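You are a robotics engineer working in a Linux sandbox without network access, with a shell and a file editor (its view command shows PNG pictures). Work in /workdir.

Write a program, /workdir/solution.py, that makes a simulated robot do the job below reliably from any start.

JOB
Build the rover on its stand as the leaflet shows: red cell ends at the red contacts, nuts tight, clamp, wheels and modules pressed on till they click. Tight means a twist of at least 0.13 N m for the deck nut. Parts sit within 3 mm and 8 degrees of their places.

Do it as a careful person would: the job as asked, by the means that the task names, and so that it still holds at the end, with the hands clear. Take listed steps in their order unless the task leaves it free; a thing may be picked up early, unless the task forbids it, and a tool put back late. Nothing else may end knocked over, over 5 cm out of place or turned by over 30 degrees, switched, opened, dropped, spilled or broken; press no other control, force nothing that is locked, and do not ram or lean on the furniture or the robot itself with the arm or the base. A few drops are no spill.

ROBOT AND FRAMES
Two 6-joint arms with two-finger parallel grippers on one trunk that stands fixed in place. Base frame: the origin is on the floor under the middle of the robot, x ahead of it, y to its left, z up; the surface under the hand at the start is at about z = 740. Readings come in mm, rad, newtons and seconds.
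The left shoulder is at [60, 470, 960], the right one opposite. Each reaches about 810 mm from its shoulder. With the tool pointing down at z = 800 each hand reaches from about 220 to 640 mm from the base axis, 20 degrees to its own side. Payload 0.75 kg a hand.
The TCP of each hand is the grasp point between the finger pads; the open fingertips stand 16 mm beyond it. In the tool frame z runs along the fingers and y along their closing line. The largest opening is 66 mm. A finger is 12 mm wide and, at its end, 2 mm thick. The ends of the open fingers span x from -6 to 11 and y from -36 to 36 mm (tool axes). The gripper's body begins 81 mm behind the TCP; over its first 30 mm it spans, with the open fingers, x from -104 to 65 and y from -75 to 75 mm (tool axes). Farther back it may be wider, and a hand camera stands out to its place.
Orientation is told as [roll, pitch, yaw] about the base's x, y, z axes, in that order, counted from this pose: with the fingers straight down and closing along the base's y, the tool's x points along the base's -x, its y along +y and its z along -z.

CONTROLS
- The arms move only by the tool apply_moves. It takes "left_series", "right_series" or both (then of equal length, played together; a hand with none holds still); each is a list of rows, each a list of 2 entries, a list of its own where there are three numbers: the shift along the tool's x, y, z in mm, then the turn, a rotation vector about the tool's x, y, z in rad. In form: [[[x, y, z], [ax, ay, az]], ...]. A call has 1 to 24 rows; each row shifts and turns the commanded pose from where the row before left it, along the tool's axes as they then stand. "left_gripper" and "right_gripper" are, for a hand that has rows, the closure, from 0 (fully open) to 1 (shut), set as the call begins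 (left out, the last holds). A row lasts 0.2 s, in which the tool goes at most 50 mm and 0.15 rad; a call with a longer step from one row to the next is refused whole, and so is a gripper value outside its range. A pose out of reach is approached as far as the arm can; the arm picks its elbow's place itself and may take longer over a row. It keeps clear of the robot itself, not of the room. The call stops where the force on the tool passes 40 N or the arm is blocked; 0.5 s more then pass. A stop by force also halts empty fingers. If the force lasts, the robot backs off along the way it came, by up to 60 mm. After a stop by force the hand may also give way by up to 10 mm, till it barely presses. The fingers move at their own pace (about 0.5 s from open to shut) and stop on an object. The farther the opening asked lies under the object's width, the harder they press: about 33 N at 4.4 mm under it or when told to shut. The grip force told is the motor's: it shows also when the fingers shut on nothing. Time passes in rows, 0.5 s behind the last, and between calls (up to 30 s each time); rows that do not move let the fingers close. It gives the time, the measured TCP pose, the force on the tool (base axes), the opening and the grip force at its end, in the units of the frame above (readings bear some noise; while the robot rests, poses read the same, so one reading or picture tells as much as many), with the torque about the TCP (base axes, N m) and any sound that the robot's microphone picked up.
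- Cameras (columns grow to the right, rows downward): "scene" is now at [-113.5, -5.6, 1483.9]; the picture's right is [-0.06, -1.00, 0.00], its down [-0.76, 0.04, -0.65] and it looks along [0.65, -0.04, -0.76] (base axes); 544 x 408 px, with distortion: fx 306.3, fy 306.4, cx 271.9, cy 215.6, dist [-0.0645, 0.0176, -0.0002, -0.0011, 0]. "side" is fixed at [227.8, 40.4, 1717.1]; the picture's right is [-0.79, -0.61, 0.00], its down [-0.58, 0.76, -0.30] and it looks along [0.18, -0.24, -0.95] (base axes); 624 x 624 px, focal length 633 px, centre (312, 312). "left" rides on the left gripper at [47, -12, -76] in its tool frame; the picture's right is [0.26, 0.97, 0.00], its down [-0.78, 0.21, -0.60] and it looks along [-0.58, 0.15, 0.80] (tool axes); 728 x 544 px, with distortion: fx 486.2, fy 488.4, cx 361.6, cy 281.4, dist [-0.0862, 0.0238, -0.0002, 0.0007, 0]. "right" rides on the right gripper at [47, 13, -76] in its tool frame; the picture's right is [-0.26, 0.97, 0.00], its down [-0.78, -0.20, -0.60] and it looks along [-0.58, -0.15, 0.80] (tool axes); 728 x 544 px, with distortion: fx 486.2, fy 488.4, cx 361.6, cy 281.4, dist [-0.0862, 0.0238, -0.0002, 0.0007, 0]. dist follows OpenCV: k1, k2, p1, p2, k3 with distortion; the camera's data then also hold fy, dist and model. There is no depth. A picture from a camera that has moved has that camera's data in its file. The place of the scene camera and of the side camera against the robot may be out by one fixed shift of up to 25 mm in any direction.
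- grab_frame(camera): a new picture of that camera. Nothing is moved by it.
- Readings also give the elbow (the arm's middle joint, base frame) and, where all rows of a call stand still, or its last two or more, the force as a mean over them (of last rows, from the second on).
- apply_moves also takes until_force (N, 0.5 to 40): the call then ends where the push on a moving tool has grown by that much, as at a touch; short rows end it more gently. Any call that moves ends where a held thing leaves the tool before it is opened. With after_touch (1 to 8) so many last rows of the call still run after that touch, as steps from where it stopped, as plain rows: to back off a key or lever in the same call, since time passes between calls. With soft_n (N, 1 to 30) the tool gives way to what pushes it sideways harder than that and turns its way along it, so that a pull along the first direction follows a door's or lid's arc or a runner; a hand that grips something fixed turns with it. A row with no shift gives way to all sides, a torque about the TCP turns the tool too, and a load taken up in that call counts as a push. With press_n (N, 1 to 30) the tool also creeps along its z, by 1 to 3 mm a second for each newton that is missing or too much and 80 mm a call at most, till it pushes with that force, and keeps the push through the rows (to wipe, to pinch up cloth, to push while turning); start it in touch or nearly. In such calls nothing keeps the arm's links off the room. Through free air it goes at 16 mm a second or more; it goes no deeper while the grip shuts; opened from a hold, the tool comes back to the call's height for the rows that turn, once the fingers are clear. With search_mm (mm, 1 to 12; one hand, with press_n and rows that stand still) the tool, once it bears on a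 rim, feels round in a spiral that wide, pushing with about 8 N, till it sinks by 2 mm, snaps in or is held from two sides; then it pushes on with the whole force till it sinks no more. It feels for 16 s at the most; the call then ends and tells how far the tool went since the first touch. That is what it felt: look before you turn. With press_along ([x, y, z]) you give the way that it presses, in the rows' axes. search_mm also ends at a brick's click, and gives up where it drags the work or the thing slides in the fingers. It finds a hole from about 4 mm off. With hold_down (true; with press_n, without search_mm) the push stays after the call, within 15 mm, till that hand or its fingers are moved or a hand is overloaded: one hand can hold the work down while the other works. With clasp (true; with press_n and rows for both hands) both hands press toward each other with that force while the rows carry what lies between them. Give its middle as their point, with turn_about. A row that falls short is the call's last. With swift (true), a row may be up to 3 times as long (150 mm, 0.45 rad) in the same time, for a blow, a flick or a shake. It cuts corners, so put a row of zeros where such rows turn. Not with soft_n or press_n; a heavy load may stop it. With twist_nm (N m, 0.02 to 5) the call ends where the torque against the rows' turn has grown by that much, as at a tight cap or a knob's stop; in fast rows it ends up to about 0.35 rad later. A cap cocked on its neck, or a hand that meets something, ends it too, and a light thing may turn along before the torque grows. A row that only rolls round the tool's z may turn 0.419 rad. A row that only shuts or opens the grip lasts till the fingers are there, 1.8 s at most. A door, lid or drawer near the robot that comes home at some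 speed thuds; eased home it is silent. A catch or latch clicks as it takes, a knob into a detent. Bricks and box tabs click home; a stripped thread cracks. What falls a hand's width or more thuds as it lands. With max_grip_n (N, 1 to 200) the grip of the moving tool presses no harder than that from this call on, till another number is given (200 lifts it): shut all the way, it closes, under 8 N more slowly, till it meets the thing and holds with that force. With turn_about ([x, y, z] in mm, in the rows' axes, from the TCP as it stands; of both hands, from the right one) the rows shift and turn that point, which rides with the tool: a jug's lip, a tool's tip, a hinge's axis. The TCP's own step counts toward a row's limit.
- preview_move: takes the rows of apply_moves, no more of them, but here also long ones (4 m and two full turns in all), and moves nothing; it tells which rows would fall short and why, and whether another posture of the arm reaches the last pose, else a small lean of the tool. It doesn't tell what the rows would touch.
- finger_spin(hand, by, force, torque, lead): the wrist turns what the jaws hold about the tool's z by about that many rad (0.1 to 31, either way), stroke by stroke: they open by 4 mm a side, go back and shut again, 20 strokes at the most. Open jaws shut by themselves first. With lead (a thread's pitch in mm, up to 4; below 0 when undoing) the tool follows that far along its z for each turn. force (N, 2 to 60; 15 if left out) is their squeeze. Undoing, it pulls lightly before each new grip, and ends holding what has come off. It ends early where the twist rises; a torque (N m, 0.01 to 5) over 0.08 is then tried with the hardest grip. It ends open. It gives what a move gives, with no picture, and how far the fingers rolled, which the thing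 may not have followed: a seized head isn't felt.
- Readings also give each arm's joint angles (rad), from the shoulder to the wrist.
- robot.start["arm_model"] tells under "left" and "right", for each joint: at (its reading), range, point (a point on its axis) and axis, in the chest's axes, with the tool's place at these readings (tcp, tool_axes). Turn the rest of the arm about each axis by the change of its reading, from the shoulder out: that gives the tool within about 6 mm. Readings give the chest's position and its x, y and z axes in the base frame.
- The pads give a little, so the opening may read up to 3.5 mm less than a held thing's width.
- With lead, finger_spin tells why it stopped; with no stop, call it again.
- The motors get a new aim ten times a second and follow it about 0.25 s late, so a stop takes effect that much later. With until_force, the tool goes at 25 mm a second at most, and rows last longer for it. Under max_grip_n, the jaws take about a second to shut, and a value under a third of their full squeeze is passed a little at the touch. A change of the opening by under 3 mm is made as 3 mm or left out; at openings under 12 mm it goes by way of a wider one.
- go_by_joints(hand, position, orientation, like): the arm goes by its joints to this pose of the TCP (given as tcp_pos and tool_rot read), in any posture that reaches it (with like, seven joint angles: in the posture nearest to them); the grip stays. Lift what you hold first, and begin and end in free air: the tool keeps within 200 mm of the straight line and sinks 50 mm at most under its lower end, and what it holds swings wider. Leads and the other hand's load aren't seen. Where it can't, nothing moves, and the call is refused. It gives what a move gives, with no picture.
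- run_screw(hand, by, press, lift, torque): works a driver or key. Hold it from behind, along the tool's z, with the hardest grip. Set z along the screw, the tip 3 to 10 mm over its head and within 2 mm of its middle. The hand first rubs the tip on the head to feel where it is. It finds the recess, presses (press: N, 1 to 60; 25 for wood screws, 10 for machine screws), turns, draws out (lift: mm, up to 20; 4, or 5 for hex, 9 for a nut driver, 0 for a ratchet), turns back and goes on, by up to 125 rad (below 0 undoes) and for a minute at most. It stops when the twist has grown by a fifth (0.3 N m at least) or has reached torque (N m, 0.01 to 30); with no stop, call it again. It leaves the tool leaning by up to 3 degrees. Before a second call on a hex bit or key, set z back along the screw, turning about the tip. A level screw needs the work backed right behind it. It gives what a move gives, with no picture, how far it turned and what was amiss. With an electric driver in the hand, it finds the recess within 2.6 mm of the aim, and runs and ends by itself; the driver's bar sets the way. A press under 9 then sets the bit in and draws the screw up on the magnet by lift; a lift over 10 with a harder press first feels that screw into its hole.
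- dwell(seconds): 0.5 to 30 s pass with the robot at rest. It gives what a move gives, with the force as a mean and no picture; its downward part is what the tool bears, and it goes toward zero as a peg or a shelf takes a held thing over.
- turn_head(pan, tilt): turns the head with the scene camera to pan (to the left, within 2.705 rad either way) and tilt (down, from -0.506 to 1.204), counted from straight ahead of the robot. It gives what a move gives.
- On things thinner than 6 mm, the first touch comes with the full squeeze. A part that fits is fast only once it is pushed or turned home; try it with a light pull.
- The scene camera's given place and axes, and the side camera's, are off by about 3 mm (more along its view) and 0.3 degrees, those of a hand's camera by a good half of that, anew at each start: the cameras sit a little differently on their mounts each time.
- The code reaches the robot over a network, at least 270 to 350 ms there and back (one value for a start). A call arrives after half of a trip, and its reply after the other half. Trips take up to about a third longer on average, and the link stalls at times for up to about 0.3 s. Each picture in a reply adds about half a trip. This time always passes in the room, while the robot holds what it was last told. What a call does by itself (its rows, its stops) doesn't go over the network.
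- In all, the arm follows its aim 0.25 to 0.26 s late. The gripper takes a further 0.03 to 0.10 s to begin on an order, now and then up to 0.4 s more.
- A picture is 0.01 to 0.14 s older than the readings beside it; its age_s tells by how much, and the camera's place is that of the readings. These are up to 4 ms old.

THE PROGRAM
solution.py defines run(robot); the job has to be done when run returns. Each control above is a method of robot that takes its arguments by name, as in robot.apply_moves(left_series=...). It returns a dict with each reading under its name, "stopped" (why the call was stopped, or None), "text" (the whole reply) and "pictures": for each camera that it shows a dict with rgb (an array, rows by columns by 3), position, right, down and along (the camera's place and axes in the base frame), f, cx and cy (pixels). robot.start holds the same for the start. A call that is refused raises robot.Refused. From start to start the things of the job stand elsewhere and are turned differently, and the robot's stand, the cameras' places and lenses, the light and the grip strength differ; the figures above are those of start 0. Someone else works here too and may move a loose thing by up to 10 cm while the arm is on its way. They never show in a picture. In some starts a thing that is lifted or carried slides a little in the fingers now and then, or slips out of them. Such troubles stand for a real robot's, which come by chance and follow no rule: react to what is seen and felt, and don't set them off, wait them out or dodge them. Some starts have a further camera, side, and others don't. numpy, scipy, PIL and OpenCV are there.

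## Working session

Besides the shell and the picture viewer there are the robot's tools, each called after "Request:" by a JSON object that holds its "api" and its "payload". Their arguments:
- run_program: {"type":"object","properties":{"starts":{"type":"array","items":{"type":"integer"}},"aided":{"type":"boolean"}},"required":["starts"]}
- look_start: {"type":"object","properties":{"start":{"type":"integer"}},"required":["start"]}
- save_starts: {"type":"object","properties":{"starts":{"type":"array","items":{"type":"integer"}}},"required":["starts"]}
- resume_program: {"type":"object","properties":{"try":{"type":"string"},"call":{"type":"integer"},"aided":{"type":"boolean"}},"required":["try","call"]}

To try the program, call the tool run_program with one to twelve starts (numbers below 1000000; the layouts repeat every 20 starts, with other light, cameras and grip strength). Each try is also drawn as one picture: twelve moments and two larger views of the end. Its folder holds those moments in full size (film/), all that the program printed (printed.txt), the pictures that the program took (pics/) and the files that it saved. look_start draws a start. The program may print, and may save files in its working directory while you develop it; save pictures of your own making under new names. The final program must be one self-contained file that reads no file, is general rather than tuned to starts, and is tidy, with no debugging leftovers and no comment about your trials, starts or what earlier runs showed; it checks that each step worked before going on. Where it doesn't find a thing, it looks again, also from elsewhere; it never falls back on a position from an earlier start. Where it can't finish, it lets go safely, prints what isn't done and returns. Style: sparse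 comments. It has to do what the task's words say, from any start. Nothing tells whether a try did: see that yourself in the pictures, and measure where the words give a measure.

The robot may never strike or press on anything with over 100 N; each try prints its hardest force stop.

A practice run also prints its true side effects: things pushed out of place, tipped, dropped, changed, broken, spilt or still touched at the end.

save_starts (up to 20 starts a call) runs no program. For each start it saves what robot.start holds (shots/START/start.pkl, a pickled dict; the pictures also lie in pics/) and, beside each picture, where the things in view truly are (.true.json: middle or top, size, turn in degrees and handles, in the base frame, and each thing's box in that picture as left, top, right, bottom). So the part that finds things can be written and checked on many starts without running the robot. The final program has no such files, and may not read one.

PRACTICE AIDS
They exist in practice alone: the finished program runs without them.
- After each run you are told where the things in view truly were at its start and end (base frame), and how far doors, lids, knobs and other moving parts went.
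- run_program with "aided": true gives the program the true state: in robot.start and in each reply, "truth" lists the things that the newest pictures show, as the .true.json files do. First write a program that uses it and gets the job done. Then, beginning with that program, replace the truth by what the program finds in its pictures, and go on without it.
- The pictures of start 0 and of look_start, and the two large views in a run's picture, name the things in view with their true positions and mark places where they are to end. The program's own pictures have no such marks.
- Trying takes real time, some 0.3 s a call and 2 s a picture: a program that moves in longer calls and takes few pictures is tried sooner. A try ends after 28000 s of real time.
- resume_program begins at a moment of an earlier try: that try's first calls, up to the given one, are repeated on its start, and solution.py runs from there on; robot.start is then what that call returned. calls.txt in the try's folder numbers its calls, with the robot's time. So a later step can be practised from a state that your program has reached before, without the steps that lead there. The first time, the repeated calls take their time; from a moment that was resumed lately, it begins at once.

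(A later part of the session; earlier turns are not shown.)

```bash
cd /workdir && cat src/d_arm.py src/e_kit.py
```

```text
# ---------------------------------------------------------------- arms

UPPER_ARM, CRANK = np.hypot(60, 300), np.arctan2(60, 300)
FOREARM, HAND, STRETCH, WIDEST = 300., 199.7, 592., 66.
LOW = np.array([-2.4, -1.5, .2, -2.6, .22, -2.95])
HIGH = np.array([2.4, 1.215, 2.6, 2.6, 2.15, 2.95])
STIFFNESS = np.array([250., 280., 220., 65., 75., 65.])
SAG = np.array([0, .0026, .0023, .005, .005, 0])
IDLE_PLAY = np.array([.0025, .001, .0005, .003, .004, .004])
SHIFT_NOISE, TURN_NOISE = .3, .0025
LEVER = np.array([550., 550., 350., 200., 200., 60.])
STILL = [[0., 0., 0.], [0., 0., 0.]]


class Arm:
    """One arm in terms of its own readings.

    Friction lets each joint rest anywhere in a band around its command. The middle and the width of that band
    are learnt while the arm moves, and commands are led ahead by them.
    """

    def __init__(self, rig, side):
        self.rig, self.side, self.name = rig, side, 'left' if side > 0 else 'right'
        self.shoulder = np.array([60., 470. * side, 960.])
        self.signs = np.array([-side, 1, 1, -side, 1, -side])
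        self.band = np.repeat([0., 1.], 6)
        self.doubt = np.diag(np.repeat([.003, .2], 6)) ** 2
        self.aim = self.q = self.width = self.torque = self.force = None
        self.lost, self.lean = True, None

    def links(self, q):
        """Tool pose, and a point and the axis of each joint."""
        waist = rz(q[0])
        fore = waist @ ry(q[1] + q[2])
        rolled = fore @ rz(q[3])
        R = rolled @ ry(q[4]) @ rz(q[5])
        elbow = self.shoulder + waist @ ry(q[1] + CRANK)[:, 2] * UPPER_ARM
        wrist = elbow + fore[:, 2] * FOREARM
        return (pose(wrist + R[:, 2] * HAND, R), np.array([self.shoulder] * 2 + [elbow] + [wrist] * 3),
                np.array([EZ, waist[:, 1], waist[:, 1], fore[:, 2], rolled[:, 1], R[:, 2]]))

    def tool(self, q):
        return self.links(q)[0]

    def jacobian(self, q, point=None):
        T, points, axes = self.links(q)
        return np.c_[np.cross(axes, (T[:3, 3] if point is None else point) - points), axes].T

    def weight_torque(self, q):
        T, points, axes = self.links(q)
        middles = np.array([points[1:3].mean(0), points[2:4].mean(0), T[:3, 3] - 110 * T[:3, 2]])
        carried = np.array([[0, 0, 0], [1, 1, 1], [0, 1, 1], [0, 0, 1], [0, 0, 1], [0, 0, 0]]) * [7.8, 5.9, 8.8]
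        return np.einsum('jm,jmi,ji->j', carried, np.cross(middles - points[:, None], -EZ), axes) / 1000

    def joints(self, T):
        """Joint angles for tool poses, and how far the wrist then is from the shoulder."""
        w = T[..., :3, 3] - T[..., :3, 2] * HAND - self.shoulder
        far = norm(w)
        bend = np.arccos(np.clip((far ** 2 - UPPER_ARM ** 2 - FOREARM ** 2) / (2 * UPPER_ARM * FOREARM), -1, 1))
        q1 = np.arctan2(w[..., 1], w[..., 0])
        q2 = np.arctan2(norm(w[..., :2]), w[..., 2]) - CRANK - np.arctan2(
            FOREARM * np.sin(bend), UPPER_ARM + FOREARM * np.cos(bend))
        pitch = q2 + bend + CRANK
        out, across = np.stack([np.cos(q1), np.sin(q1), 0 * q1], -1), np.stack([-np.sin(q1), np.cos(q1), 0 * q1], -1)
        c, s = np.cos(pitch)[..., None], np.sin(pitch)[..., None]
        M = np.stack([out * c - EZ * s, across, out * s + EZ * c], -2) @ T[..., :3, :3]
        return np.stack([q1, q2, bend + CRANK, np.arctan2(M[..., 1, 2], M[..., 0, 2]),
                         np.arccos(np.clip(M[..., 2, 2], -1, 1)), np.arctan2(M[..., 2, 1], -M[..., 2, 0])], -1), far

    def read(self, reply):
        def get(key):
            return np.array(reply[self.name + '_' + key], float)
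        q = get('joint angles')[[0, 1, 3, 4, 5, 6]] * self.signs
        T, J = self.tool(q), self.jacobian(q)
        told = Rotation.from_euler('xyz', get('tool_rot')).as_matrix() @ DOWN
        miss = np.r_[get('tcp_pos') - T[:3, 3], rotvec(told @ T[:3, :3].T)]
        trust = J.T / np.repeat([.1, .0007], 3) ** 2
        self.q = q + np.linalg.solve(trust @ J + np.eye(6) / .0006 ** 2, trust @ miss)
        self.force, self.width = get('force'), float(get('gripper_width'))
        self.torque = J.T @ np.r_[self.force / 1000, get('moment')]

    def play(self, q, band=None):
        """How far the joints sag from their commands, and the half widths of their bands."""
        band = self.band if band is None else band
        load = self.weight_torque(q)
        return load * SAG + band[..., :6], (np.abs(load) * .0021 + IDLE_PLAY) * band[..., 6:]

    def order_for(self, q, way=0):
        """The command that brings the joints to q when they move in the given ways (0: keeps them there)."""
        sag, half = self.play(q)
        return q - sag + way * half

    def scatter(self, shift, turn):
        """Covariance of the joints for a scatter of the tool's pose."""
        back = np.linalg.inv(self.jacobian(self.q))
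        return back @ spread(shift, turn) @ back.T

    def learn(self, before, turned):
        sag, half = self.play(self.q)
        moved, off = self.q - before, self.q - self.command - sag
        travel = np.abs(moved) @ LEVER
        self.doubt[:6, :6] += np.diag(IDLE_PLAY + half / 3) ** 2 * min(.06 + travel / 400, .4) ** 2
        self.doubt[:6, :6] += self.scatter(.05, TURN_NOISE * 1.3 * turned)
        self.doubt[6:, 6:] += np.eye(6) * (.01 + min(travel / 4000, .05)) ** 2
        slid = (np.abs(moved) > .0016) & (moved * off < .3 * half * np.abs(moved))
        way = np.where(slid, np.sign(moved), -np.sign(off))
        used = slid | (np.abs(off) > half)
        H = np.c_[np.eye(6), np.diag(-way * half / self.band[6:])][used]
        noise = (self.scatter(SHIFT_NOISE, 0) + np.eye(6) * .0006 ** 2)[used][:, used]
        gain = self.doubt @ H.T @ np.linalg.inv(H @ self.doubt @ H.T + noise)
        self.band += gain @ (off + way * half)[used]
        self.doubt -= gain @ H @ self.doubt
        self.band[6:] = np.clip(self.band[6:], .4, 1.8)

    @property
    def command(self):
        return self.joints(self.aim)[0]

    def resume(self):
        """Sets the command anew; in free air only."""
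        order = self.order_for(self.q)
        self.aim, self.lost = self.tool(order), False
        self.rig.call('go_by_joints', hand=self.name, position=self.aim[:3, 3].tolist(),
                      orientation=Rotation.from_matrix(self.aim[:3, :3] @ DOWN).as_euler('xyz').tolist(),
                      like=np.insert(order * self.signs, 2, 0).tolist())

    def rows(self, orders, pace):
        """Rows of apply_moves that lead through the given commands, each with the pose commanded at its end."""
        rows, aim, q = [], self.aim, self.command
        for goal in orders:
            goal = np.clip(goal, LOW - .06, HIGH + [.1, .004, .1, .1, .04, .08])
            whole, count = change(aim, self.tool(goal)), 1
            straight = norm(whole[3:]) < 1e-5 and norm(whole[:3]) < 40
            while True:
                poses = [aim @ step(whole * f) if straight else self.tool(q + (goal - q) * f)
                         for f in np.linspace(0, 1, count + 1)]
                steps = np.array([change(a, b) for a, b in zip(poses, poses[1:])])
                over = max(norm(steps[:, :3]).max() / pace, norm(steps[:, 3:]).max() / .145)
                if over <= 1:
                    break
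                count = max(count + 1, int(count * over))
            for T in poses[1:]:
                d = change(aim, T)
                d = np.r_[d[:3].round(1), d[3:].round(4) * (not straight)]
                aim = aim @ step(d)
                rows.append(([d[:3].tolist(), d[3:].tolist()], aim))
            q = goal
        return rows

    def play_rows(self, rows, wait=0, width=None, **options):
        """Plays rows; first, the fingers may be given so many rows to take up a width."""
        rows, self.lean = [(STILL, self.aim)] * wait + rows, None
        if width is not None:
            options[self.name + '_gripper'] = float(np.clip(1 - width / WIDEST, 0, 1))
        for first in range(0, len(rows), 24):
            series, aims = zip(*rows[first:first + 24])
            reply = self.rig.call('apply_moves', **{self.name + '_series': list(series)}, **options)
            self.aim = aims[-1]
            if reply['stopped']:
                self.aim, self.lost = self.tool(self.q), True
                raise Stopped(reply['stopped'])

    def send(self, orders, pace=40., **options):
        self.play_rows(self.rows(orders, pace), **options)

    def slide(self, path, pace=40., **options):
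        """Moves the joints along a path, making up for their friction."""
        before = [self.q, *path]
        orders = [self.order_for(b, np.clip((b - a) * 250, -1, 1)) for a, b in zip(before, path)]
        self.send(orders, pace, **options)

    def nudge(self, q, point, weights, free=True, force=None):
        """Makes a small move to q. The weights (base axes) tell which errors count at a point of the tool.

        Aims scatter, and more so when they turn. So commands are tried on the friction model first.
        With a force, the command then leans on so that the point pushes with it.
        """
        rng, before = np.random.default_rng(0), self.q
        J, wanted = self.jacobian(before, apply(self.tool(before), point)), q - before
        sag, half = self.play(before, rng.multivariate_normal(self.band, self.doubt, 24))
        kept = self.aim if self.lean is None else self.tool(self.command - self.lean)
        led = self.tool(self.order_for(before + wanted, np.clip(wanted * 400, -1, 1)))
        options = []
        for turned, aim in enumerate((shifted(kept, J[:3] @ wanted), led)):
            order = self.joints(aim)[0]
            back = np.linalg.inv(self.jacobian(order))
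            noise = rng.normal(size=(24, 6)) * np.repeat([SHIFT_NOISE, TURN_NOISE * 1.4 * turned], 3)
            rest, d = order + sag + (noise - noise.mean(0)) @ back.T, np.zeros(3)
            for width in (2.5, 1.2, .5, .2):
                tries = d + rng.normal(size=(200, 3)) * width * np.linspace(0, 1, 200)[:, None] ** .3
                middle = rest + (tries @ back[:, :3].T)[:, None]
                miss = (np.clip(before, middle - half, middle + half) - before - wanted) @ (weights @ J).T
                cost = (miss ** 2).sum(2).mean(1) + .002 * (tries ** 2).sum(1)
                d = tries[cost.argmin()]
            options.append((cost.min() + .06 * turned, turned, shifted(aim, d)))
        _, turned, aim = min(options, key=lambda o: o[0])
        lean = np.zeros(6) if force is None else J[:3].T @ force / 1000 / STIFFNESS
        self.send([self.joints(aim)[0] + lean], 2.5)
        self.lean = lean if lean.any() else None
        if free:
            self.learn(before, turned)

    def ease(self):
        self.send([self.order_for(self.q)], 4.)

    def open_to(self, width, wait=3, **options):
        self.play_rows([], wait, width, **options)


class Rig:
    """The robot, with the latest readings of both arms."""

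    def __init__(self, robot):
        self.robot, self.clicks = robot, 0
        self.arms = Arm(self, 1), Arm(self, -1)
        for arm in self.arms:
            arm.read(robot.start)

    def call(self, control, **arguments):
        try:
            reply = getattr(self.robot, control)(**arguments)
        except self.robot.Refused as why:
            raise Trouble(f'{control} was refused: {why}')
        for arm in self.arms:
            arm.read(reply)
        heard = reply['text'].lower().partition('heard:')[2].partition('\n')[0]
        self.clicks += 'snap' in heard or 'click' in heard
        return reply

    def picture(self, camera):
        return self.robot.grab_frame(camera=camera)['pictures'][camera]


# ---------------------------------------------------------------- the kit

GREY, GREEN, BLUE, RED, BLACK = (147, 149, 152), (83, 121, 102), (58, 88, 140), (188, 64, 60), (40, 40, 42)
WHITE, GOLD, STEEL, CREAM = (215, 213, 208), (200, 165, 80), (215, 215, 210), (222, 220, 212)
YELLOW, ORANGE, BRASS, PURPLE = (222, 182, 55), (225, 150, 58), (200, 165, 90), (85, 60, 130)
BOARD, NAVY, SLATE, DARK, CHIP = (55, 110, 77), (25, 45, 55), (45, 75, 115), (52, 50, 51), (60, 61, 65)
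BOTH = (-1, 1)
TABLE_Z, FLOOR_Z, MAT_X, MAT_Y = -8., 24.1, (-135.4, 133.4), 350.
STUDS = [(73.05, -34.), (73.05, 34.), (-73.05, -44.), (-73.05, 44.)]
CELL_SEATS = {-21.: -1, -57.: 1}
HOLDER = (19., -308.4)


def around(middle, half):
    return middle - half, middle + half


def disc(at, z, radius, colour):
    return rod(at, around(z, .04), radius, colour)


def socket(x, y, height, wall=2.):
    long_x = (x[0] - wall, x[1] + wall)
    return sum([box(long_x, (v, v + s * wall), (0, height), DARK) + box((u, u + s * wall), y, (0, height), DARK)
                for u, v, s in zip(x, y, BOTH)], [])


def stud(at, base):
    return rod(at, (53.7 - base, 65.3 - base), 2.45, STEEL) + rod(at, (65.3 - base, 67.2 - base), 1.3, STEEL)


def mat_solids():
    s = plate(MAT_X, around(0, MAT_Y), (TABLE_Z, 0), 10, GREY) + outline((-132.4, 130.1), around(0, 346.4), GOLD)
    fields = [(85.8, 112.1, -220.1, -110.5), (72.9, 109.3, -330.3, -294.7), (-4.3, 64.1, -267.3, -201.6),
              (.9, 33.2, -336.5, -280.7), (-114.4, -32, -277.3, -193.4), (47, 123.2, 111.2, 189.2),
              (-120.4, -82.1, 258.5, 322.2), (-120.4, -82.1, 195.5, 235.2)]
    for side in BOTH:
        fields += [(-51.2, 21.2, *around(side * 146.2, 26)), (-115.2, -62.9, *around(side * 142.1, 19.9))]
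        for way in BOTH:
            s += box(around(-89 + way * 19.1, 2.4), around(side * 142.2, 11), (0, 4), DARK)
            s += rod((30.1 + way * 21, -234.3 + side * 19), (0, 14), 2.2, (110, 110, 105))
            for x in (65.2, 105.2):
                s += box(around(x + way * 10.9, 2.3), around(150.2 + side * 24, 4), (0, 5.8), DARK)
    s += sum([box(around(x, 4), around(275, 39.5), (0, 12.2), DARK) for x in (-28.5, 70)], [])
    s += socket(around(HOLDER[0], 5), around(HOLDER[1], 11), 7, 3)
    return s + sum([outline(f[:2], f[2:], WHITE) for f in fields], [])


def chassis_solids():
    z = FLOOR_Z
    s = plate((-83, 83), (-55, 55), (20.1, z), 8.4, BLUE) + plate((38.05, 50.05), (-18, 18), (z, 45.3), 2, BLUE)
    for x in (1., 69.1):
        s += rod((x, 0), (z, 29), 2.6, STEEL) + disc((x, 0), z, 4.1, BLACK)
    for at in STUDS:
        s += rod(at, (z, 53.7), 2.35, BLUE) + stud(at, 0)
    for g in BOTH:
        s += box((-5.4, -2.5), (g * 26.5, g * 53.7), (z, 32.4), BLUE)
        s += box((58.5, 61.5), (g * 26.5, g * 53.7), (z, 32.4), BLUE)
        s += box((-2.5, 58.5), (g * 26.5, g * 29.6), (z, 37), BLUE)
        s += box((-2.5, 58.5), (g * 50.4, g * 53.7), (z, 29.2), BLUE)
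        s += rod((44.05, g * 12), (45.3, 52.5), 2.4, BLUE)
        for x, red in CELL_SEATS.items():
            s += box(around(x, 12), (g * 33.1, g * 36.2), (z, 38.9), RED if g == red else BLACK)
            for way in BOTH:
                s += box(around(x + way * 10.9, 1.3), (g * 19, g * 29), (z, 34.4), BLUE)
    return s


def deck_solids():
    s = plate((-83, 83), (-55, 55), (-2, 0), 8, BOARD) + box(around(45, 3.6), around(-42.2, 3.6), (0, 1), CHIP)
    s += rod((-1, 0), (0, 22.1), 7.8, NAVY) + disc((-1, 0), 22.1, 7, WHITE)
    s += rod((-9, -34), (0, 4.9), 10, DARK) + disc((-9, -34), 4.9, 7.4, BOARD)
    for x, y, half_x, half_y, height in ((54.5, 0, 2.9, 21.4, 4.3), (31.5, 0, 2.9, 25.4, 4.3), (1.5, 33, 2.9, 9.4, 4.3),
                                         (-19.5, 33, 2.9, 13.4, 4.3), (-61, 0, 4.4, 10.4, 5.8)):
        s += socket(around(x, half_x), around(y, half_y), height)
    return s + sum([disc(at, 0, 3.1, DARK) for at in STUDS], [])


def module_solids(half_x, half_y, rows, long_row, short_row, colour):
    return (plate(around(0, half_x), around(0, half_y), (-1.5, 0), 1.5, colour)
            + box(around(-rows, 2.5), around(0, long_row), (-13.5, -1.5), DARK)
            + box(around(rows, 2.5), around(0, short_row), (-13.5, -1.5), DARK))


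class Kind:
    """A sort of part. A round one has its axis along z.

    rests: the part's directions that can point up when it lies on the table; the usual ones first.
    pinches: middle, closing direction and width of each way to hold it.
    flips: turns that leave it as it was.
    """

    def __init__(self, name, shape, colour, rests, pinches, flips=(), round_=False):
        self.name, self.shape, self.colour, self.round = name, shape, colour, round_
        self.rests = [unit(np.array(r, float)) for r in rests]
        self.pinches, self.flips = pinches, [np.eye(3), *flips]
        self.size, self.girth = norm(shape.hull).max(), np.median(np.ptp(shape.hull, axis=0))

    def alike(self, T, spins=24):
        """The poses that put the part just where T does."""
        turns = [np.eye(3)]
        if self.round:
            level = heading(T[2, :2]) if norm(T[2, :2]) > .02 else -heading(T[:2, 0]) * np.sign(T[2, 2])
            turns = [rz(level + a) for a in np.arange(spins) * 2 * PI / spins]
        return np.array([T @ pose(R=R @ F) for R in turns for F in self.flips])

    def nearest(self, T, like):
        """The pose alike to T that is turned least from another."""
        poses = [T @ pose(R=F) for F in self.flips]
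        if self.round:
            poses = [pose(P[:3, 3], swing(like[:3, 2], P[:3, 2]) @ like[:3, :3]) for P in poses]
        return max(poses, key=lambda P: np.trace(P[:3, :3].T @ like[:3, :3]))

    def off(self, T, goal):
        """Distance and angle between two poses of the part."""
        d = change(self.nearest(goal, T), T)
        return norm(d[:3]), norm(d[3:])


MAT, CHASSIS = Shape(mat_solids()), Shape(chassis_solids())
STATION = Shape(mat_solids() + chassis_solids())
TABLE = Shape(box((-203, 600), (-900, 900), (-38, TABLE_Z), GREEN))
BENCH = Shape(mat_solids() + chassis_solids(), box((-200, 165), (-430, 430), (-20, TABLE_Z), GREEN))
STAND = Shape(box((-42, 77), (-45, 45), (0, 20), BLACK))
SURROUNDS = Shape([(BOX, np.array([165., 0, TABLE_Z]) + ry(.3) @ [80, 0, 170], ry(.3), np.array([80., 250, 170]), WHITE)]
                  + box((168, 330), (255, 600), (TABLE_Z, 45), DARK) + box((200, 330), (-600, -255), (TABLE_Z, 45), DARK))

MOTOR = Kind('motor', Shape(box((-26, 14), (-10, 10), (-11, 11), YELLOW) + rod((0, 0), (-17.3, -8), 4.9, YELLOW, 'y')
                            + rod((0, 0), (-27.8, -16), 3, WHITE, 'y'),
                            rod((0, 0), (-42.3, -26), 9.9, STEEL, 'x') + rod((0, 0), (-46.2, -42.3), 9.9, DARK, 'x'), 1.2),
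             YELLOW, [EZ, -EZ, -EY], [((x, 0, z), EY, 20) for x in (-12, -2) for z in (-7.5, -5, 0, 5, 7.5)]
             + [((-18, 0, 0), EZ, 22)])
WHEEL = Kind('wheel', Shape(rod((0, 0), (-8, 8), 25.9, DARK) + disc((0, 0), 8, 20, CREAM) + disc((0, 0), -8, 20, CREAM)
                            + disc((0, 0), 8.05, 4, GREY) + disc((0, 0), -8.05, 7, (235, 130, 85)), bevel=1.5),
             DARK, [EX, EZ, -EZ], [((0, 0, 0), EY, 51.5)], round_=True)
CELL = Kind('cell', Shape(rod((0, 0), (-32.3, 21), 9, ORANGE) + rod((0, 0), (21, 32.3), 9, RED)
                          + disc((0, 0), 32.3, 4.2, STEEL) + disc((0, 0), -32.3, 6.9, STEEL)),
            ORANGE, [EX, EZ, -EZ], [((0, 0, z), EY, 18) for z in (0, -8, 8)], round_=True)
CLAMP = Kind('clamp', Shape(plate((-7.05, 7.05), (-49.1, 49.1), (-5, 5), 3.4, CREAM)
                            + sum([disc((0, 12 * s), 5 * t, 2.9, DARK) for s in BOTH for t in BOTH], [])),
             CREAM, [EZ, EX], [((0, y, 0), EX, 14.1) for y in (0, -14, 14)] + [((0, 0, 0), EZ, 10)],
             [rx(PI), ry(PI), rz(PI)])
SPACER = Kind('spacer', Shape(rod((0, 0), (-17, 17), 6.5, BRASS) + sum([disc((0, 0), 17 * s, 3.3, (45, 30, 8)) for s in BOTH], [])),
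              BRASS, [EZ, EX], [((0, 0, z), EY, 13) for z in (4, 10)], [rx(PI)], True)
NUT = Kind('nut', Shape(rod((0, 0), (-4.1, 4.1), 10.9, DARK) + rod((0, 0), (-8, -4.1), 6.5, DARK)
                        + sum([disc((0, 0), z, 2.8, (42, 32, 12)) for z in (-8, 4.1)], []), bevel=1.),
           DARK, [EZ, -EZ, EX], [((0, 0, z), EY, 21.8) for z in (0, 2)], round_=True)
DECK = Kind('deck', Shape(deck_solids()), BOARD, [EZ], [((-1, 0, 13), rz(a)[:, 0], 15.8) for a in np.arange(12) * PI / 12])
CONTROLLER = Kind('controller', Shape(
    module_solids(14, 26, 11.5, 25, 21, PURPLE) + box((-3.7, 3.7), (17, 25), (0, 3.2), STEEL)
    + box((-6.4, 6.4), (-24, -14.2), (0, 2.5), STEEL) + box(around(0, 4.4), around(2, 4.4), (0, 1), CHIP, PI / 4)),
    PURPLE, [EZ, -EZ, EX, -EX], [((0, 0, -3.5), EX, 28), ((0, 0, -1), EY, 52)])
DRIVER = Kind('driver', Shape(module_solids(13, 14, 10.5, 13, 9, RED) + box((-6.4, 6.4), (-2.5, 10.5), (0, 8.3), DARK)
                              + rod((0, -9), (0, 7), 2.9, WHITE)),
              RED, [EZ, EX, -EX, EY, -EY, -EZ], [((0, 0, -3.5), EX, 26), ((0, 0, -1), EY, 28)])
SOUNDER = Kind('sounder', Shape(rod((0, 0), (-6, 6), 11, CREAM) + rod((0, 0), (-11.5, -5), 6.9, DARK)
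                                + disc((0, 0), 6, 6, GOLD) + disc((0, 0), 6.05, 1.8, DARK), bevel=1.),
               CREAM, [EZ, EX, -EZ], [((0, 0, 0), EY, 22)], round_=True)
RANGE = Kind('range sensor', Shape(turned(plate((-11, 11), (-22.5, 22.5), (-1.6, 0), 1.8, SLATE), ry(PI / 2))
                                   + box((-7.4, .6), (-10, 10), (-25, -11), DARK)
                                   + sum([rod((13 * s, 0), (-12.5, -1.6), 8, STEEL, 'x') for s in BOTH], [])),
             SLATE, [(1, 0, .26), EX, -EX, EZ], [((-.8, 0, 2), EY, 45)])
```

```bash
cd /workdir && cat src/f_world.py exp/dev.py exp/r1.py
```

```text
# ---------------------------------------------------------------- what is known of the bench

FINGER_HULLS = ([(x, y, 19.5) for x in (-3, 7.5) for y in (0, 2)] + [(x, y, -45) for x in (-17, 19.5) for y in (3, 32)],
                [(x, y, z) for x, z in ((18, -31), (41.5, -64), (-20, -62), (-15, -31)) for y in (3, 40)])
AREA = np.array([[-198., -455.], [150., 455.]])


class Hand:
    """An arm as it truly stands in the station's frame.

    A Kalman filter learns from the arm's pictures where its base stands, how its camera is mounted, and how its
    joints differ from their readings: by an offset, by the load and by the angle. The rest is a passing error.
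    """
    BASE, PASSING, MOUNT, OFFSET, LOAD, GAIN = range(6)
    MIDDLE = np.array([0, .8, 1, 0, 1.3, 0])
    REST = spread(.15, .0008)

    def __init__(self, arm, picture, base):
        self.arm, self.side, self.base = arm, arm.side, base
        self.told_mount = inv(arm.tool(arm.q)) @ View(picture).T
        self.errors, self.seen_at = np.zeros((6, 6)), arm.q
        self.cov = block_diag(spread([15, 15, 6], [.008, .008, .03]), self.REST, spread([1.2, 1.2, 1.8], .003),
                              spread(.02, .045), spread(.002, .002), spread(.002, .002))
        self.load = self.grip = self.first_grip = self.pinch = None
        self.idle = arm.joints(pose([270, 440 * arm.side, 1030], DOWN))[0]

    def bend(self, q):
        e = self.errors
        return e[self.OFFSET] + e[self.LOAD] * self.arm.weight_torque(q) + e[self.GAIN] * (q - self.MIDDLE)

    def tool(self, q=None):
        q = self.arm.q if q is None else q
        return self.base @ self.arm.tool(q + self.bend(q)) @ step(self.errors[self.PASSING])

    @property
    def mount(self):
        return self.told_mount @ step(self.errors[self.MOUNT])

    def joints(self, T):
        ideal = self.arm.joints(inv(self.base) @ T @ inv(step(self.errors[self.PASSING])))[0]
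        return ideal - self.bend(ideal - self.bend(ideal))

    @property
    def held(self):
        return self.tool() @ self.grip

    def view(self, picture):
        view = View(picture)
        q = self.arm.q = self.arm.joints(view.T @ inv(self.told_mount))[0]
        keep = np.exp(-np.abs(q - self.seen_at) @ LEVER / 150)
        fade = np.repeat([1, keep, 1, 1, 1, 1], 6)
        self.errors[self.PASSING] *= keep
        self.cov *= np.outer(fade, fade)
        self.cov[6:12, 6:12] += (1.1 - keep ** 2) * self.REST
        view.T, self.seen_at = self.tool() @ self.mount, q
        for hull, side in itertools.product(FINGER_HULLS, BOTH):
            P = (np.array(hull) + [0, self.arm.width / 2, 0]) * [1, side, 1]
            P = (P[:, None, None] + (P[:, None] - P[:, None, None]) * np.linspace(0, 1, 8)[:, None]).reshape(-1, 3)
            outline_ = cv2.convexHull(np.clip(view.pixel(apply(inv(self.mount), P)), -9000, 9000).astype(np.int32))
            cv2.fillConvexPoly(view.free, outline_, 0)
            cv2.polylines(view.free, [outline_], True, 0, 14)
        return view

    def effects(self):
        """How each error moves the station as the camera sees it."""
        q, tool = self.arm.q, self.tool()
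        J = adjoint(self.base) @ self.arm.jacobian(q + self.bend(q), np.zeros(3))
        return -np.hstack([np.eye(6), adjoint(tool), adjoint(tool @ self.mount), J,
                           J * self.arm.weight_torque(q), J * (q - self.MIDDLE)])

    def doubt(self):
        H = self.effects()
        return H @ self.cov @ H.T

    def learn(self, view, station, info):
        H, S = self.effects(), self.doubt()
        gain, camera = self.cov @ H.T @ np.linalg.inv(S), inv(station) @ view.T
        self.cov -= gain @ (S - np.linalg.inv(np.linalg.inv(S) + info)) @ gain.T
        for _ in range(3):
            self.errors += (gain @ change(np.eye(4), self.tool() @ self.mount @ inv(camera))).reshape(6, 6)
            self.base, self.errors[self.BASE] = step(self.errors[self.BASE]) @ self.base, 0
        view.T = self.tool() @ self.mount

    def unsettle(self, shift):
        """Allows for the station having slid."""
        self.cov[:6, :6] += sliding(shift, 200)


@lru_cache(maxsize=60)
def heights(shape, placed):
    """Lowest corner and cells of a placed shape's height map, at 1 mm."""
    T = np.frombuffer(placed).reshape(4, 4)
    P, scene = apply(T, shape.hull), Scene([(shape, T)])
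    low = np.maximum(np.floor(P[:, :2].min(0)), Relief.CORNER).astype(int)
    size = np.maximum(np.minimum(np.ceil(P[:, :2].max(0)) + 1, Relief.CORNER + Relief.SIZE).astype(int) - low, 1)
    cells, eye = np.c_[np.indices(size).reshape(2, -1).T + low, np.zeros(size.prod())], np.array([0, 0, 1e6])
    z = []
    for chunk in np.array_split(unit(cells - eye), 1 + len(cells) // 8000):
        reach, which, _ = scene.cast(eye, chunk)
        z.append(np.where(which >= 0, eye[2] + reach * chunk[:, 2], TABLE_Z))
    return low - Relief.CORNER, np.concatenate(z).reshape(size).astype(np.float32)


class Relief:
    """The height of the highest thing over each spot of the bench, and within some distances of it."""
    CORNER, SIZE = np.array([-380, -600]), np.array([720, 1200])
    WIDENED = (0, 1, 3, 6, 11, 17)

    def __init__(self, bodies):
        z = np.full(self.SIZE, TABLE_Z, np.float32)
        for shape, T in bodies:
            (i, j), patch = heights(shape, T.tobytes())
            window = z[i:i + patch.shape[0], j:j + patch.shape[1]]
            np.maximum(window, patch[:window.shape[0], :window.shape[1]], out=window)
        layers = [z]
        for r in np.diff(self.WIDENED):
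            layers.append(cv2.dilate(layers[-1], (norm(np.indices((2 * r + 1,) * 2).T - r) < r + .3).astype(np.uint8)))
        self.layers = np.array(layers)

    def under(self, P, layer=0):
        i, j = (np.clip((P[..., k] - self.CORNER[k] + .5).astype(int), 0, self.SIZE[k] - 1) for k in (0, 1))
        return self.layers[layer, i, j]

    def dropped(self, shape, T):
        P = apply(T, shape.points)
        return shifted(T, EZ * (self.under(P) - P[:, 2]).max())


class Part:
    def __init__(self, kind, T, views=()):
        self.kind, self.T, self.views = kind, T, list(views)
        self.merit = self.weight = 0.
        self.seat = None

    @property
    def body(self):
        return self.kind.shape, self.T


def world_spread(T, shift, turn):
    """Covariance, in a pose's own axes, of shifts and turns along the station's axes."""
    A = adjoint(pose(R=T[:3, :3].T))
    return A @ spread(shift, turn) @ A.T


class Finder:
    """Finds loose parts in pictures: by colour, then by colour patterns, then by edges."""
    CELL, LEAST = 4, .2

    def __init__(self):
        self.fixed, self.ground = [(MAT, ORIGIN), (TABLE, ORIGIN), (STAND, ORIGIN)], Relief([(STATION, ORIGIN)])

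    def prepare(self, view, bodies):
        """Evens out a picture's light, and notes how well the known things explain it."""
        size = view.free.shape[1] // self.CELL, view.free.shape[0] // self.CELL
        uv = np.indices(size).T.reshape(-1, 2) * self.CELL + (self.CELL - 1) / 2
        scene, rays = Scene(self.fixed + bodies), view.rays(uv)
        reach, which, normal = scene.cast(view.T[:3, 3], rays)
        expected = tones(shaded(scene, which, normal)).reshape(*size[::-1], 3)
        seen = tones(cv2.resize(view.rgb, size, interpolation=cv2.INTER_AREA))
        view.spots = (view.T[:3, 3] + rays * reach[:, None]).reshape(expected.shape).astype(np.float32)
        x, y = view.spots[..., 0], np.abs(view.spots[..., 1])
        inside = (x > AREA[0, 0]) & (y < AREA[1, 1]) & (x < AREA[1, 0] + 45 * (view.spots[..., 1] < -250))
        view.inside = inside & view.shows(uv).reshape(inside.shape)
        plain = view.inside & (normal[:, 2] > .9).reshape(inside.shape) & (expected[..., 0] > 4.3)
        light = np.median((seen - expected)[plain], 0) * np.ones_like(seen) if plain.any() else 0 * seen
        for blur in (40, 14):
            weight = (plain * np.exp(-2 * misfit(seen - light, expected)))[..., None].astype(np.float32)
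            smooth = cv2.GaussianBlur(np.dstack([(seen - expected - light) * weight, weight]), (0, 0), blur)
            light = light + smooth[..., :3] / (smooth[..., 3:] + .02)
        gain = np.exp(-light @ np.linalg.inv(TONES).T).astype(np.float32)
        view.gain, view.coarse = gain, tones(cv2.resize(view.rgb, size, interpolation=cv2.INTER_AREA) * gain)
        near = [np.roll(expected, shift, axis) for shift in (-1, 0, 1) for axis in (0, 1)]
        odd = (np.min([misfit(view.coarse, e, .045, .3, .09) for e in near], 0) * view.inside).astype(np.float32)
        view.unexplained = cv2.morphologyEx(np.minimum(odd, 2.5), cv2.MORPH_OPEN, np.ones((3, 3)))

    def explain(self, view, part):
        uv = view.project(apply(part.T, part.kind.shape.hull)) / self.CELL
        hull = cv2.convexHull(np.clip(uv, -999, 999).astype(np.int32))
        cv2.fillConvexPoly(view.unexplained, hull, 0)
        cv2.polylines(view.unexplained, [hull], True, 0, 3)

    def evidence(self, view, P, expected):
        """How much better the given tones explain a picture at some points than the known things do."""
        uv = view.project(P)
        small = (uv + .5) / self.CELL - .5
        gain = sample(view.gain, small)
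        unlike = unlikeness(tones(sample(view.rgb, uv) * gain), expected, 240 * gain)
        return np.maximum(sample(view.unexplained, small) - unlike, -.8) * view.shows(uv)

    def hints(self, kind, view):
        """Strengths and places of the patches that have a kind's colour."""
        like = np.min([unlikeness(view.coarse, np.array(kind.colour) * f, 240 * view.gain) for f in (1, .6)], 0)
        gain = np.maximum(view.unexplained - like, -.3) * view.inside
        width = kind.girth * view.focal[0] / self.CELL / max(view.T[2, 3], 100)
        gain = cv2.GaussianBlur(gain.astype(np.float32), (0, 0), width * .3)
        peaks = (gain == cv2.dilate(gain, np.ones((int(width) | 1,) * 2))) & (gain > .2) & view.inside
        P = view.spots[peaks]
        up = view.T[:3, 3] - P
        return zip(gain[peaks], P + up / up[:, 2:] * min(kind.girth * .6, 18))

    def guesses(self, kind, view, place):
        """The resting poses near a place whose colours suit a picture best."""
        eye, found = view.T[:3, 3], []
        grid = np.c_[np.indices((5, 5)).reshape(2, -1).T - 2, np.zeros(25)] * kind.size
        leans = [np.eye(3)]
        for out, edge in ((EX, MAT_X[1]), (-EX, -MAT_X[0]), (EY, MAT_Y), (-EY, MAT_Y)):
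            if -6 < place @ out - edge < kind.size + 4:
                leans += [rotation(np.cross(EZ, out) * a) for a in (.35, .7) if a * kind.girth < 18]
        for (n, rest), lean in itertools.product(enumerate(kind.rests), leans):
            for yaw in np.arange(1 if kind.round and abs(rest[2]) > .99 else 24) * PI / 12:
                if n and lean[2, 2] < 1 and kind.rests[n][2] < .99:
                    break
                T = pose(place, lean @ rz(yaw) @ swing(rest, EZ))
                for _ in range(2):
                    T = self.ground.dropped(kind.shape, T)
                    T = pose(eye + (place - eye) * (T[2, 3] - eye[2]) / (place[2] - eye[2]), T[:3, :3])
                P, expected, area = skin(kind.shape, T, eye, 13)
                shift = np.zeros(3)
                for pitch in (.35, .12, .04)[:2 + (kind.size > 40)]:
                    score = self.evidence(view, P + (shift + grid * pitch)[:, None], expected).sum(1) * area
                    shift = shift + grid[score.argmax()] * pitch
                found.append((score.max() * (1 - .05 * n), n, shifted(T, shift)))
        found.sort(key=lambda f: -f[0])
        chosen = []
        for score, n, T in found:
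            if score > .6 * found[0][0] and all(kind.off(T, other)[1] > .33 for _, other in chosen):
                if sum(m == n for m, _ in chosen) < 3:
                    chosen.append((n, self.ground.dropped(kind.shape, T)))
        return chosen[:6]

    def settle(self, kind, T, views, bodies, shift=3., turn=.15):
        """Fits a lying part; one that may lie flat is taken to."""
        others = self.fixed + bodies
        loose = Fit(kind.shape, T, spread(shift, turn), views, others, most=400)
        rest = max([F @ r for r in kind.rests for F in kind.flips], key=lambda r: r @ loose.T[2, :3])
        if kind.round and abs(rest[2]) < .99:
            rest = rz(heading(loose.T[2, :2])) @ rest
        flat = pose(loose.T[:3, 3], swing(loose.T[:3, :3] @ rest, EZ) @ loose.T[:3, :3])
        sunk = self.ground.dropped(kind.shape, flat)
        lies = abs(sunk[2, 3] - flat[2, 3]) < 3 + 3 * (len(views) == 1)
        if lies:
            eye = views[-1].T[:3, 3]
            flat[:3, 3] = eye + (flat[:3, 3] - eye) * (sunk[2, 3] - eye[2]) / (flat[2, 3] - eye[2])
        tight = Fit(kind.shape, flat, world_spread(flat, [1.5, 1.5, .15 if lies else 2], [.003, .003, .1]), views,
                    others, most=400)
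        return tight if tight.score > .9 * loose.score - 3 else loose

    def showing(self, kind, T, views, most=3):
        """The views that show a pose best, from different sides."""
        P = apply(T, kind.shape.hull)
        worth = {v: v.shows(v.project(P)).mean() ** 2 / norm(v.T[:3, 3] - T[:3, 3]) for v in views
                 if v.shows(v.project(P)).mean() > .4}
        chosen = []
        while worth and len(chosen) < most:
            chosen.append(max(worth, key=worth.get))
            sight = chosen[-1].T[:3, 3] - T[:3, 3]
            worth = {v: w * min(1, angle(v.T[:3, 3] - T[:3, 3], sight) / .4) for v, w in worth.items() if v not in chosen}
        return chosen[::-1]

    def rate(self, kind, fit, views):
        """A part as fitted, with how well its edges and colours agree with the pictures."""
        skins = [skin(kind.shape, fit.T, v.T[:3, 3], 24) for v in views]
        gains = [self.evidence(v, P, expected) for v, (P, expected, _) in zip(views, skins)]
        part, gain = Part(kind, fit.T, views), np.concatenate(gains)
        part.merit = fit.share * np.clip(gain.sum() / max(np.count_nonzero(gain), 1), 0, 1.5) * (fit.count > 20)
        part.weight = fit.share ** 2 * sum(g.sum() * s[2] for g, s in zip(gains, skins)) / len(views) * (fit.count > 20)
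        return part

    def identify(self, kind, view, place, views, bodies):
        """The likeliest part of a kind near a place."""
        best, used = Part(kind, pose(place)), []
        while view not in used and len(used) < 2:
            used.append(view)
            for n, T in self.guesses(kind, view, place):
                chosen = self.showing(kind, T, views) or [view]
                part = self.rate(kind, self.settle(kind, T, chosen, bodies), chosen)
                part.weight *= 1 - .05 * n
                best = max(best, part, key=lambda p: p.weight)
            if best.merit > self.LEAST:
                place = apply(best.T, (kind.shape.hull.min(0) + kind.shape.hull.max(0)) / 2)
                view = ([v for v in best.views if v not in used] or [view])[-1]
        return best

    def search(self, kind, count, views, bodies, least, tries=5):
        """Up to so many parts of a kind that the known things don't account for."""
        hints = sorted([(s, P, v) for v in views for s, P in self.hints(kind, v)], key=lambda h: -h[0])
        tried, found, parts = [], [], []
        for strength, place, view in hints:
            sure = [p for p in found if p.merit > .6]
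            if len(sure) >= count or len(tried) >= count + tries:
                break
            if all(norm(place - p.T[:3, 3]) > kind.size + 3 for p in sure) and sum(norm(place - p) < 14 for p in tried) < 2:
                tried.append(place)
                found.append(self.identify(kind, view, place, views, bodies))
        for part in sorted([p for p in found if p.merit > least], key=lambda p: -p.merit):
            if len(parts) < count and all(norm(part.T[:3, 3] - p.T[:3, 3]) > .9 * kind.girth for p in parts):
                parts.append(part)
                for view in views:
                    self.explain(view, part)
        return parts


import os, pickle, time, traceback, json
np.set_printoptions(precision=2, suppress=True, linewidth=220)
_T0 = time.time(); _OUT = open('out.txt', 'w') if 'runs' in os.getcwd() else None; _N = [0, 0]
def note(*a): print('%3d' % _N[0], *a, file=_OUT, flush=True)
_NAMED = {k: v for k, v in globals().items() if isinstance(v, (Kind, Shape))}
_NAMED.update({k + '.shape': v.shape for k, v in _NAMED.items() if isinstance(v, Kind)})
class _P(pickle.Pickler):
    def persistent_id(self, o):
        if isinstance(o, _Spy): return 'robot'
        if isinstance(o, Finder): return 'finder'
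        if isinstance(o, type) and o.__name__ in globals(): return 'class ' + o.__name__
        for k, v in _NAMED.items():
            if v is o: return k
class _U(pickle.Unpickler):
    def persistent_load(self, k):
        if k == 'robot': return self.robot
        if k == 'finder': return Finder()
        return globals()[k[6:]] if k.startswith('class ') else _NAMED[k]
class _Spy:
    def __init__(self, robot): self.r = robot; self.start = robot.start; self.Refused = robot.Refused; self.truth = None
    def __getattr__(self, name):
        def f(**k):
            r = getattr(self.r, name)(**k); _N[0] += 1
            if name == 'grab_frame': self.truth = r.get('truth')
            if r.get('stopped') or 'heard' in r['text']: note('  >>', name, r.get('stopped'), [l for l in r['text'].splitlines() if 'heard' in l])
            return r
        return f
def save(w, S, tag):
    w._relief = (None, None)
    with open('state_%s.pkl' % tag, 'wb') as f: _P(f).dump((w, S, _N[0]))
    note('== saved', tag, 'call', _N[0], 'real %.0f' % (time.time() - _T0), 'cpu %.0f' % time.process_time())
_look = Bench.look
def _logged(self, hand, first=False):
    v = _look(self, hand, first); f = v.__dict__.pop('fit')
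    if self.parts or f[0].share < .45: note('    look', *['%d %.2f' % (g.count, g.share) for g in f], change(ORIGIN, self.chassis.T) * [1, 1, 1, 1e3, 1e3, 1e3])
    v.call = _N[0]
    with open('views.log', 'ab') as o: pickle.dump(dict(call=_N[0], hand=hand.arm.name, T=v.T, tool=hand.tool(), width=hand.arm.width, load=hand.load and (hand.load.kind.name, hand.held), parts=[(p.kind.name, p.T, bool(p.seat)) for p in self.parts if p is not hand.load], truth=self.rig.robot.truth, base=hand.base, chassis=self.chassis.T, mount=hand.mount), o)
    return v
Bench.look = _logged
def session(robot, cls):
    spy = _Spy(robot); cfg = json.load(open('/workdir/exp/cfg.json'))
    if cfg.get('resume'):
        u = _U(open('/workdir/runs/%s/state_%s.pkl' % tuple(cfg['resume']), 'rb')); u.robot = spy; w, S, _N[0] = u.load(); w.__class__ = cls
        N = seats()
        for old, new in zip(S, N):
            new.part = old.part; new.done = getattr(old, 'done', bool(old.part)); new.proud = getattr(old, 'proud', new.proud)
            if old.part: old.part.seat = new
        S = N; w.top = S[11].part or w.chassis; w.chassis.kind.shape = CHASSIS
        w.shunned, w.stuck = [], None
        for a in w.rig.arms: a.lean = getattr(a, 'lean', None)
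        for p in w.parts + [w.chassis]: p.T = step(change(ORIGIN, p.T))
    else:
        w = cls(Rig(spy)); S = seats(); w.begin(); w.survey()
        for p in w.parts: note(p.kind.name, '%.2f' % p.merit, p.T[:3, 3], p.T[2, :3])
        note('missing', [k.name for k in w.missing()]); save(w, S, 's')
    return w, S, cfg
def run(robot):
    try:
        w, S, cfg = session(robot, Worker)
        for i in cfg.get('steps', range(20)):
            try: w.fill(S[i])
            except Trouble as e:
                note('GAVE UP', e)
                if not cfg.get('goon'): break
            save(w, S, i)
        for h in w.hands: w.rest(h)
    except Exception: note(traceback.format_exc())
```

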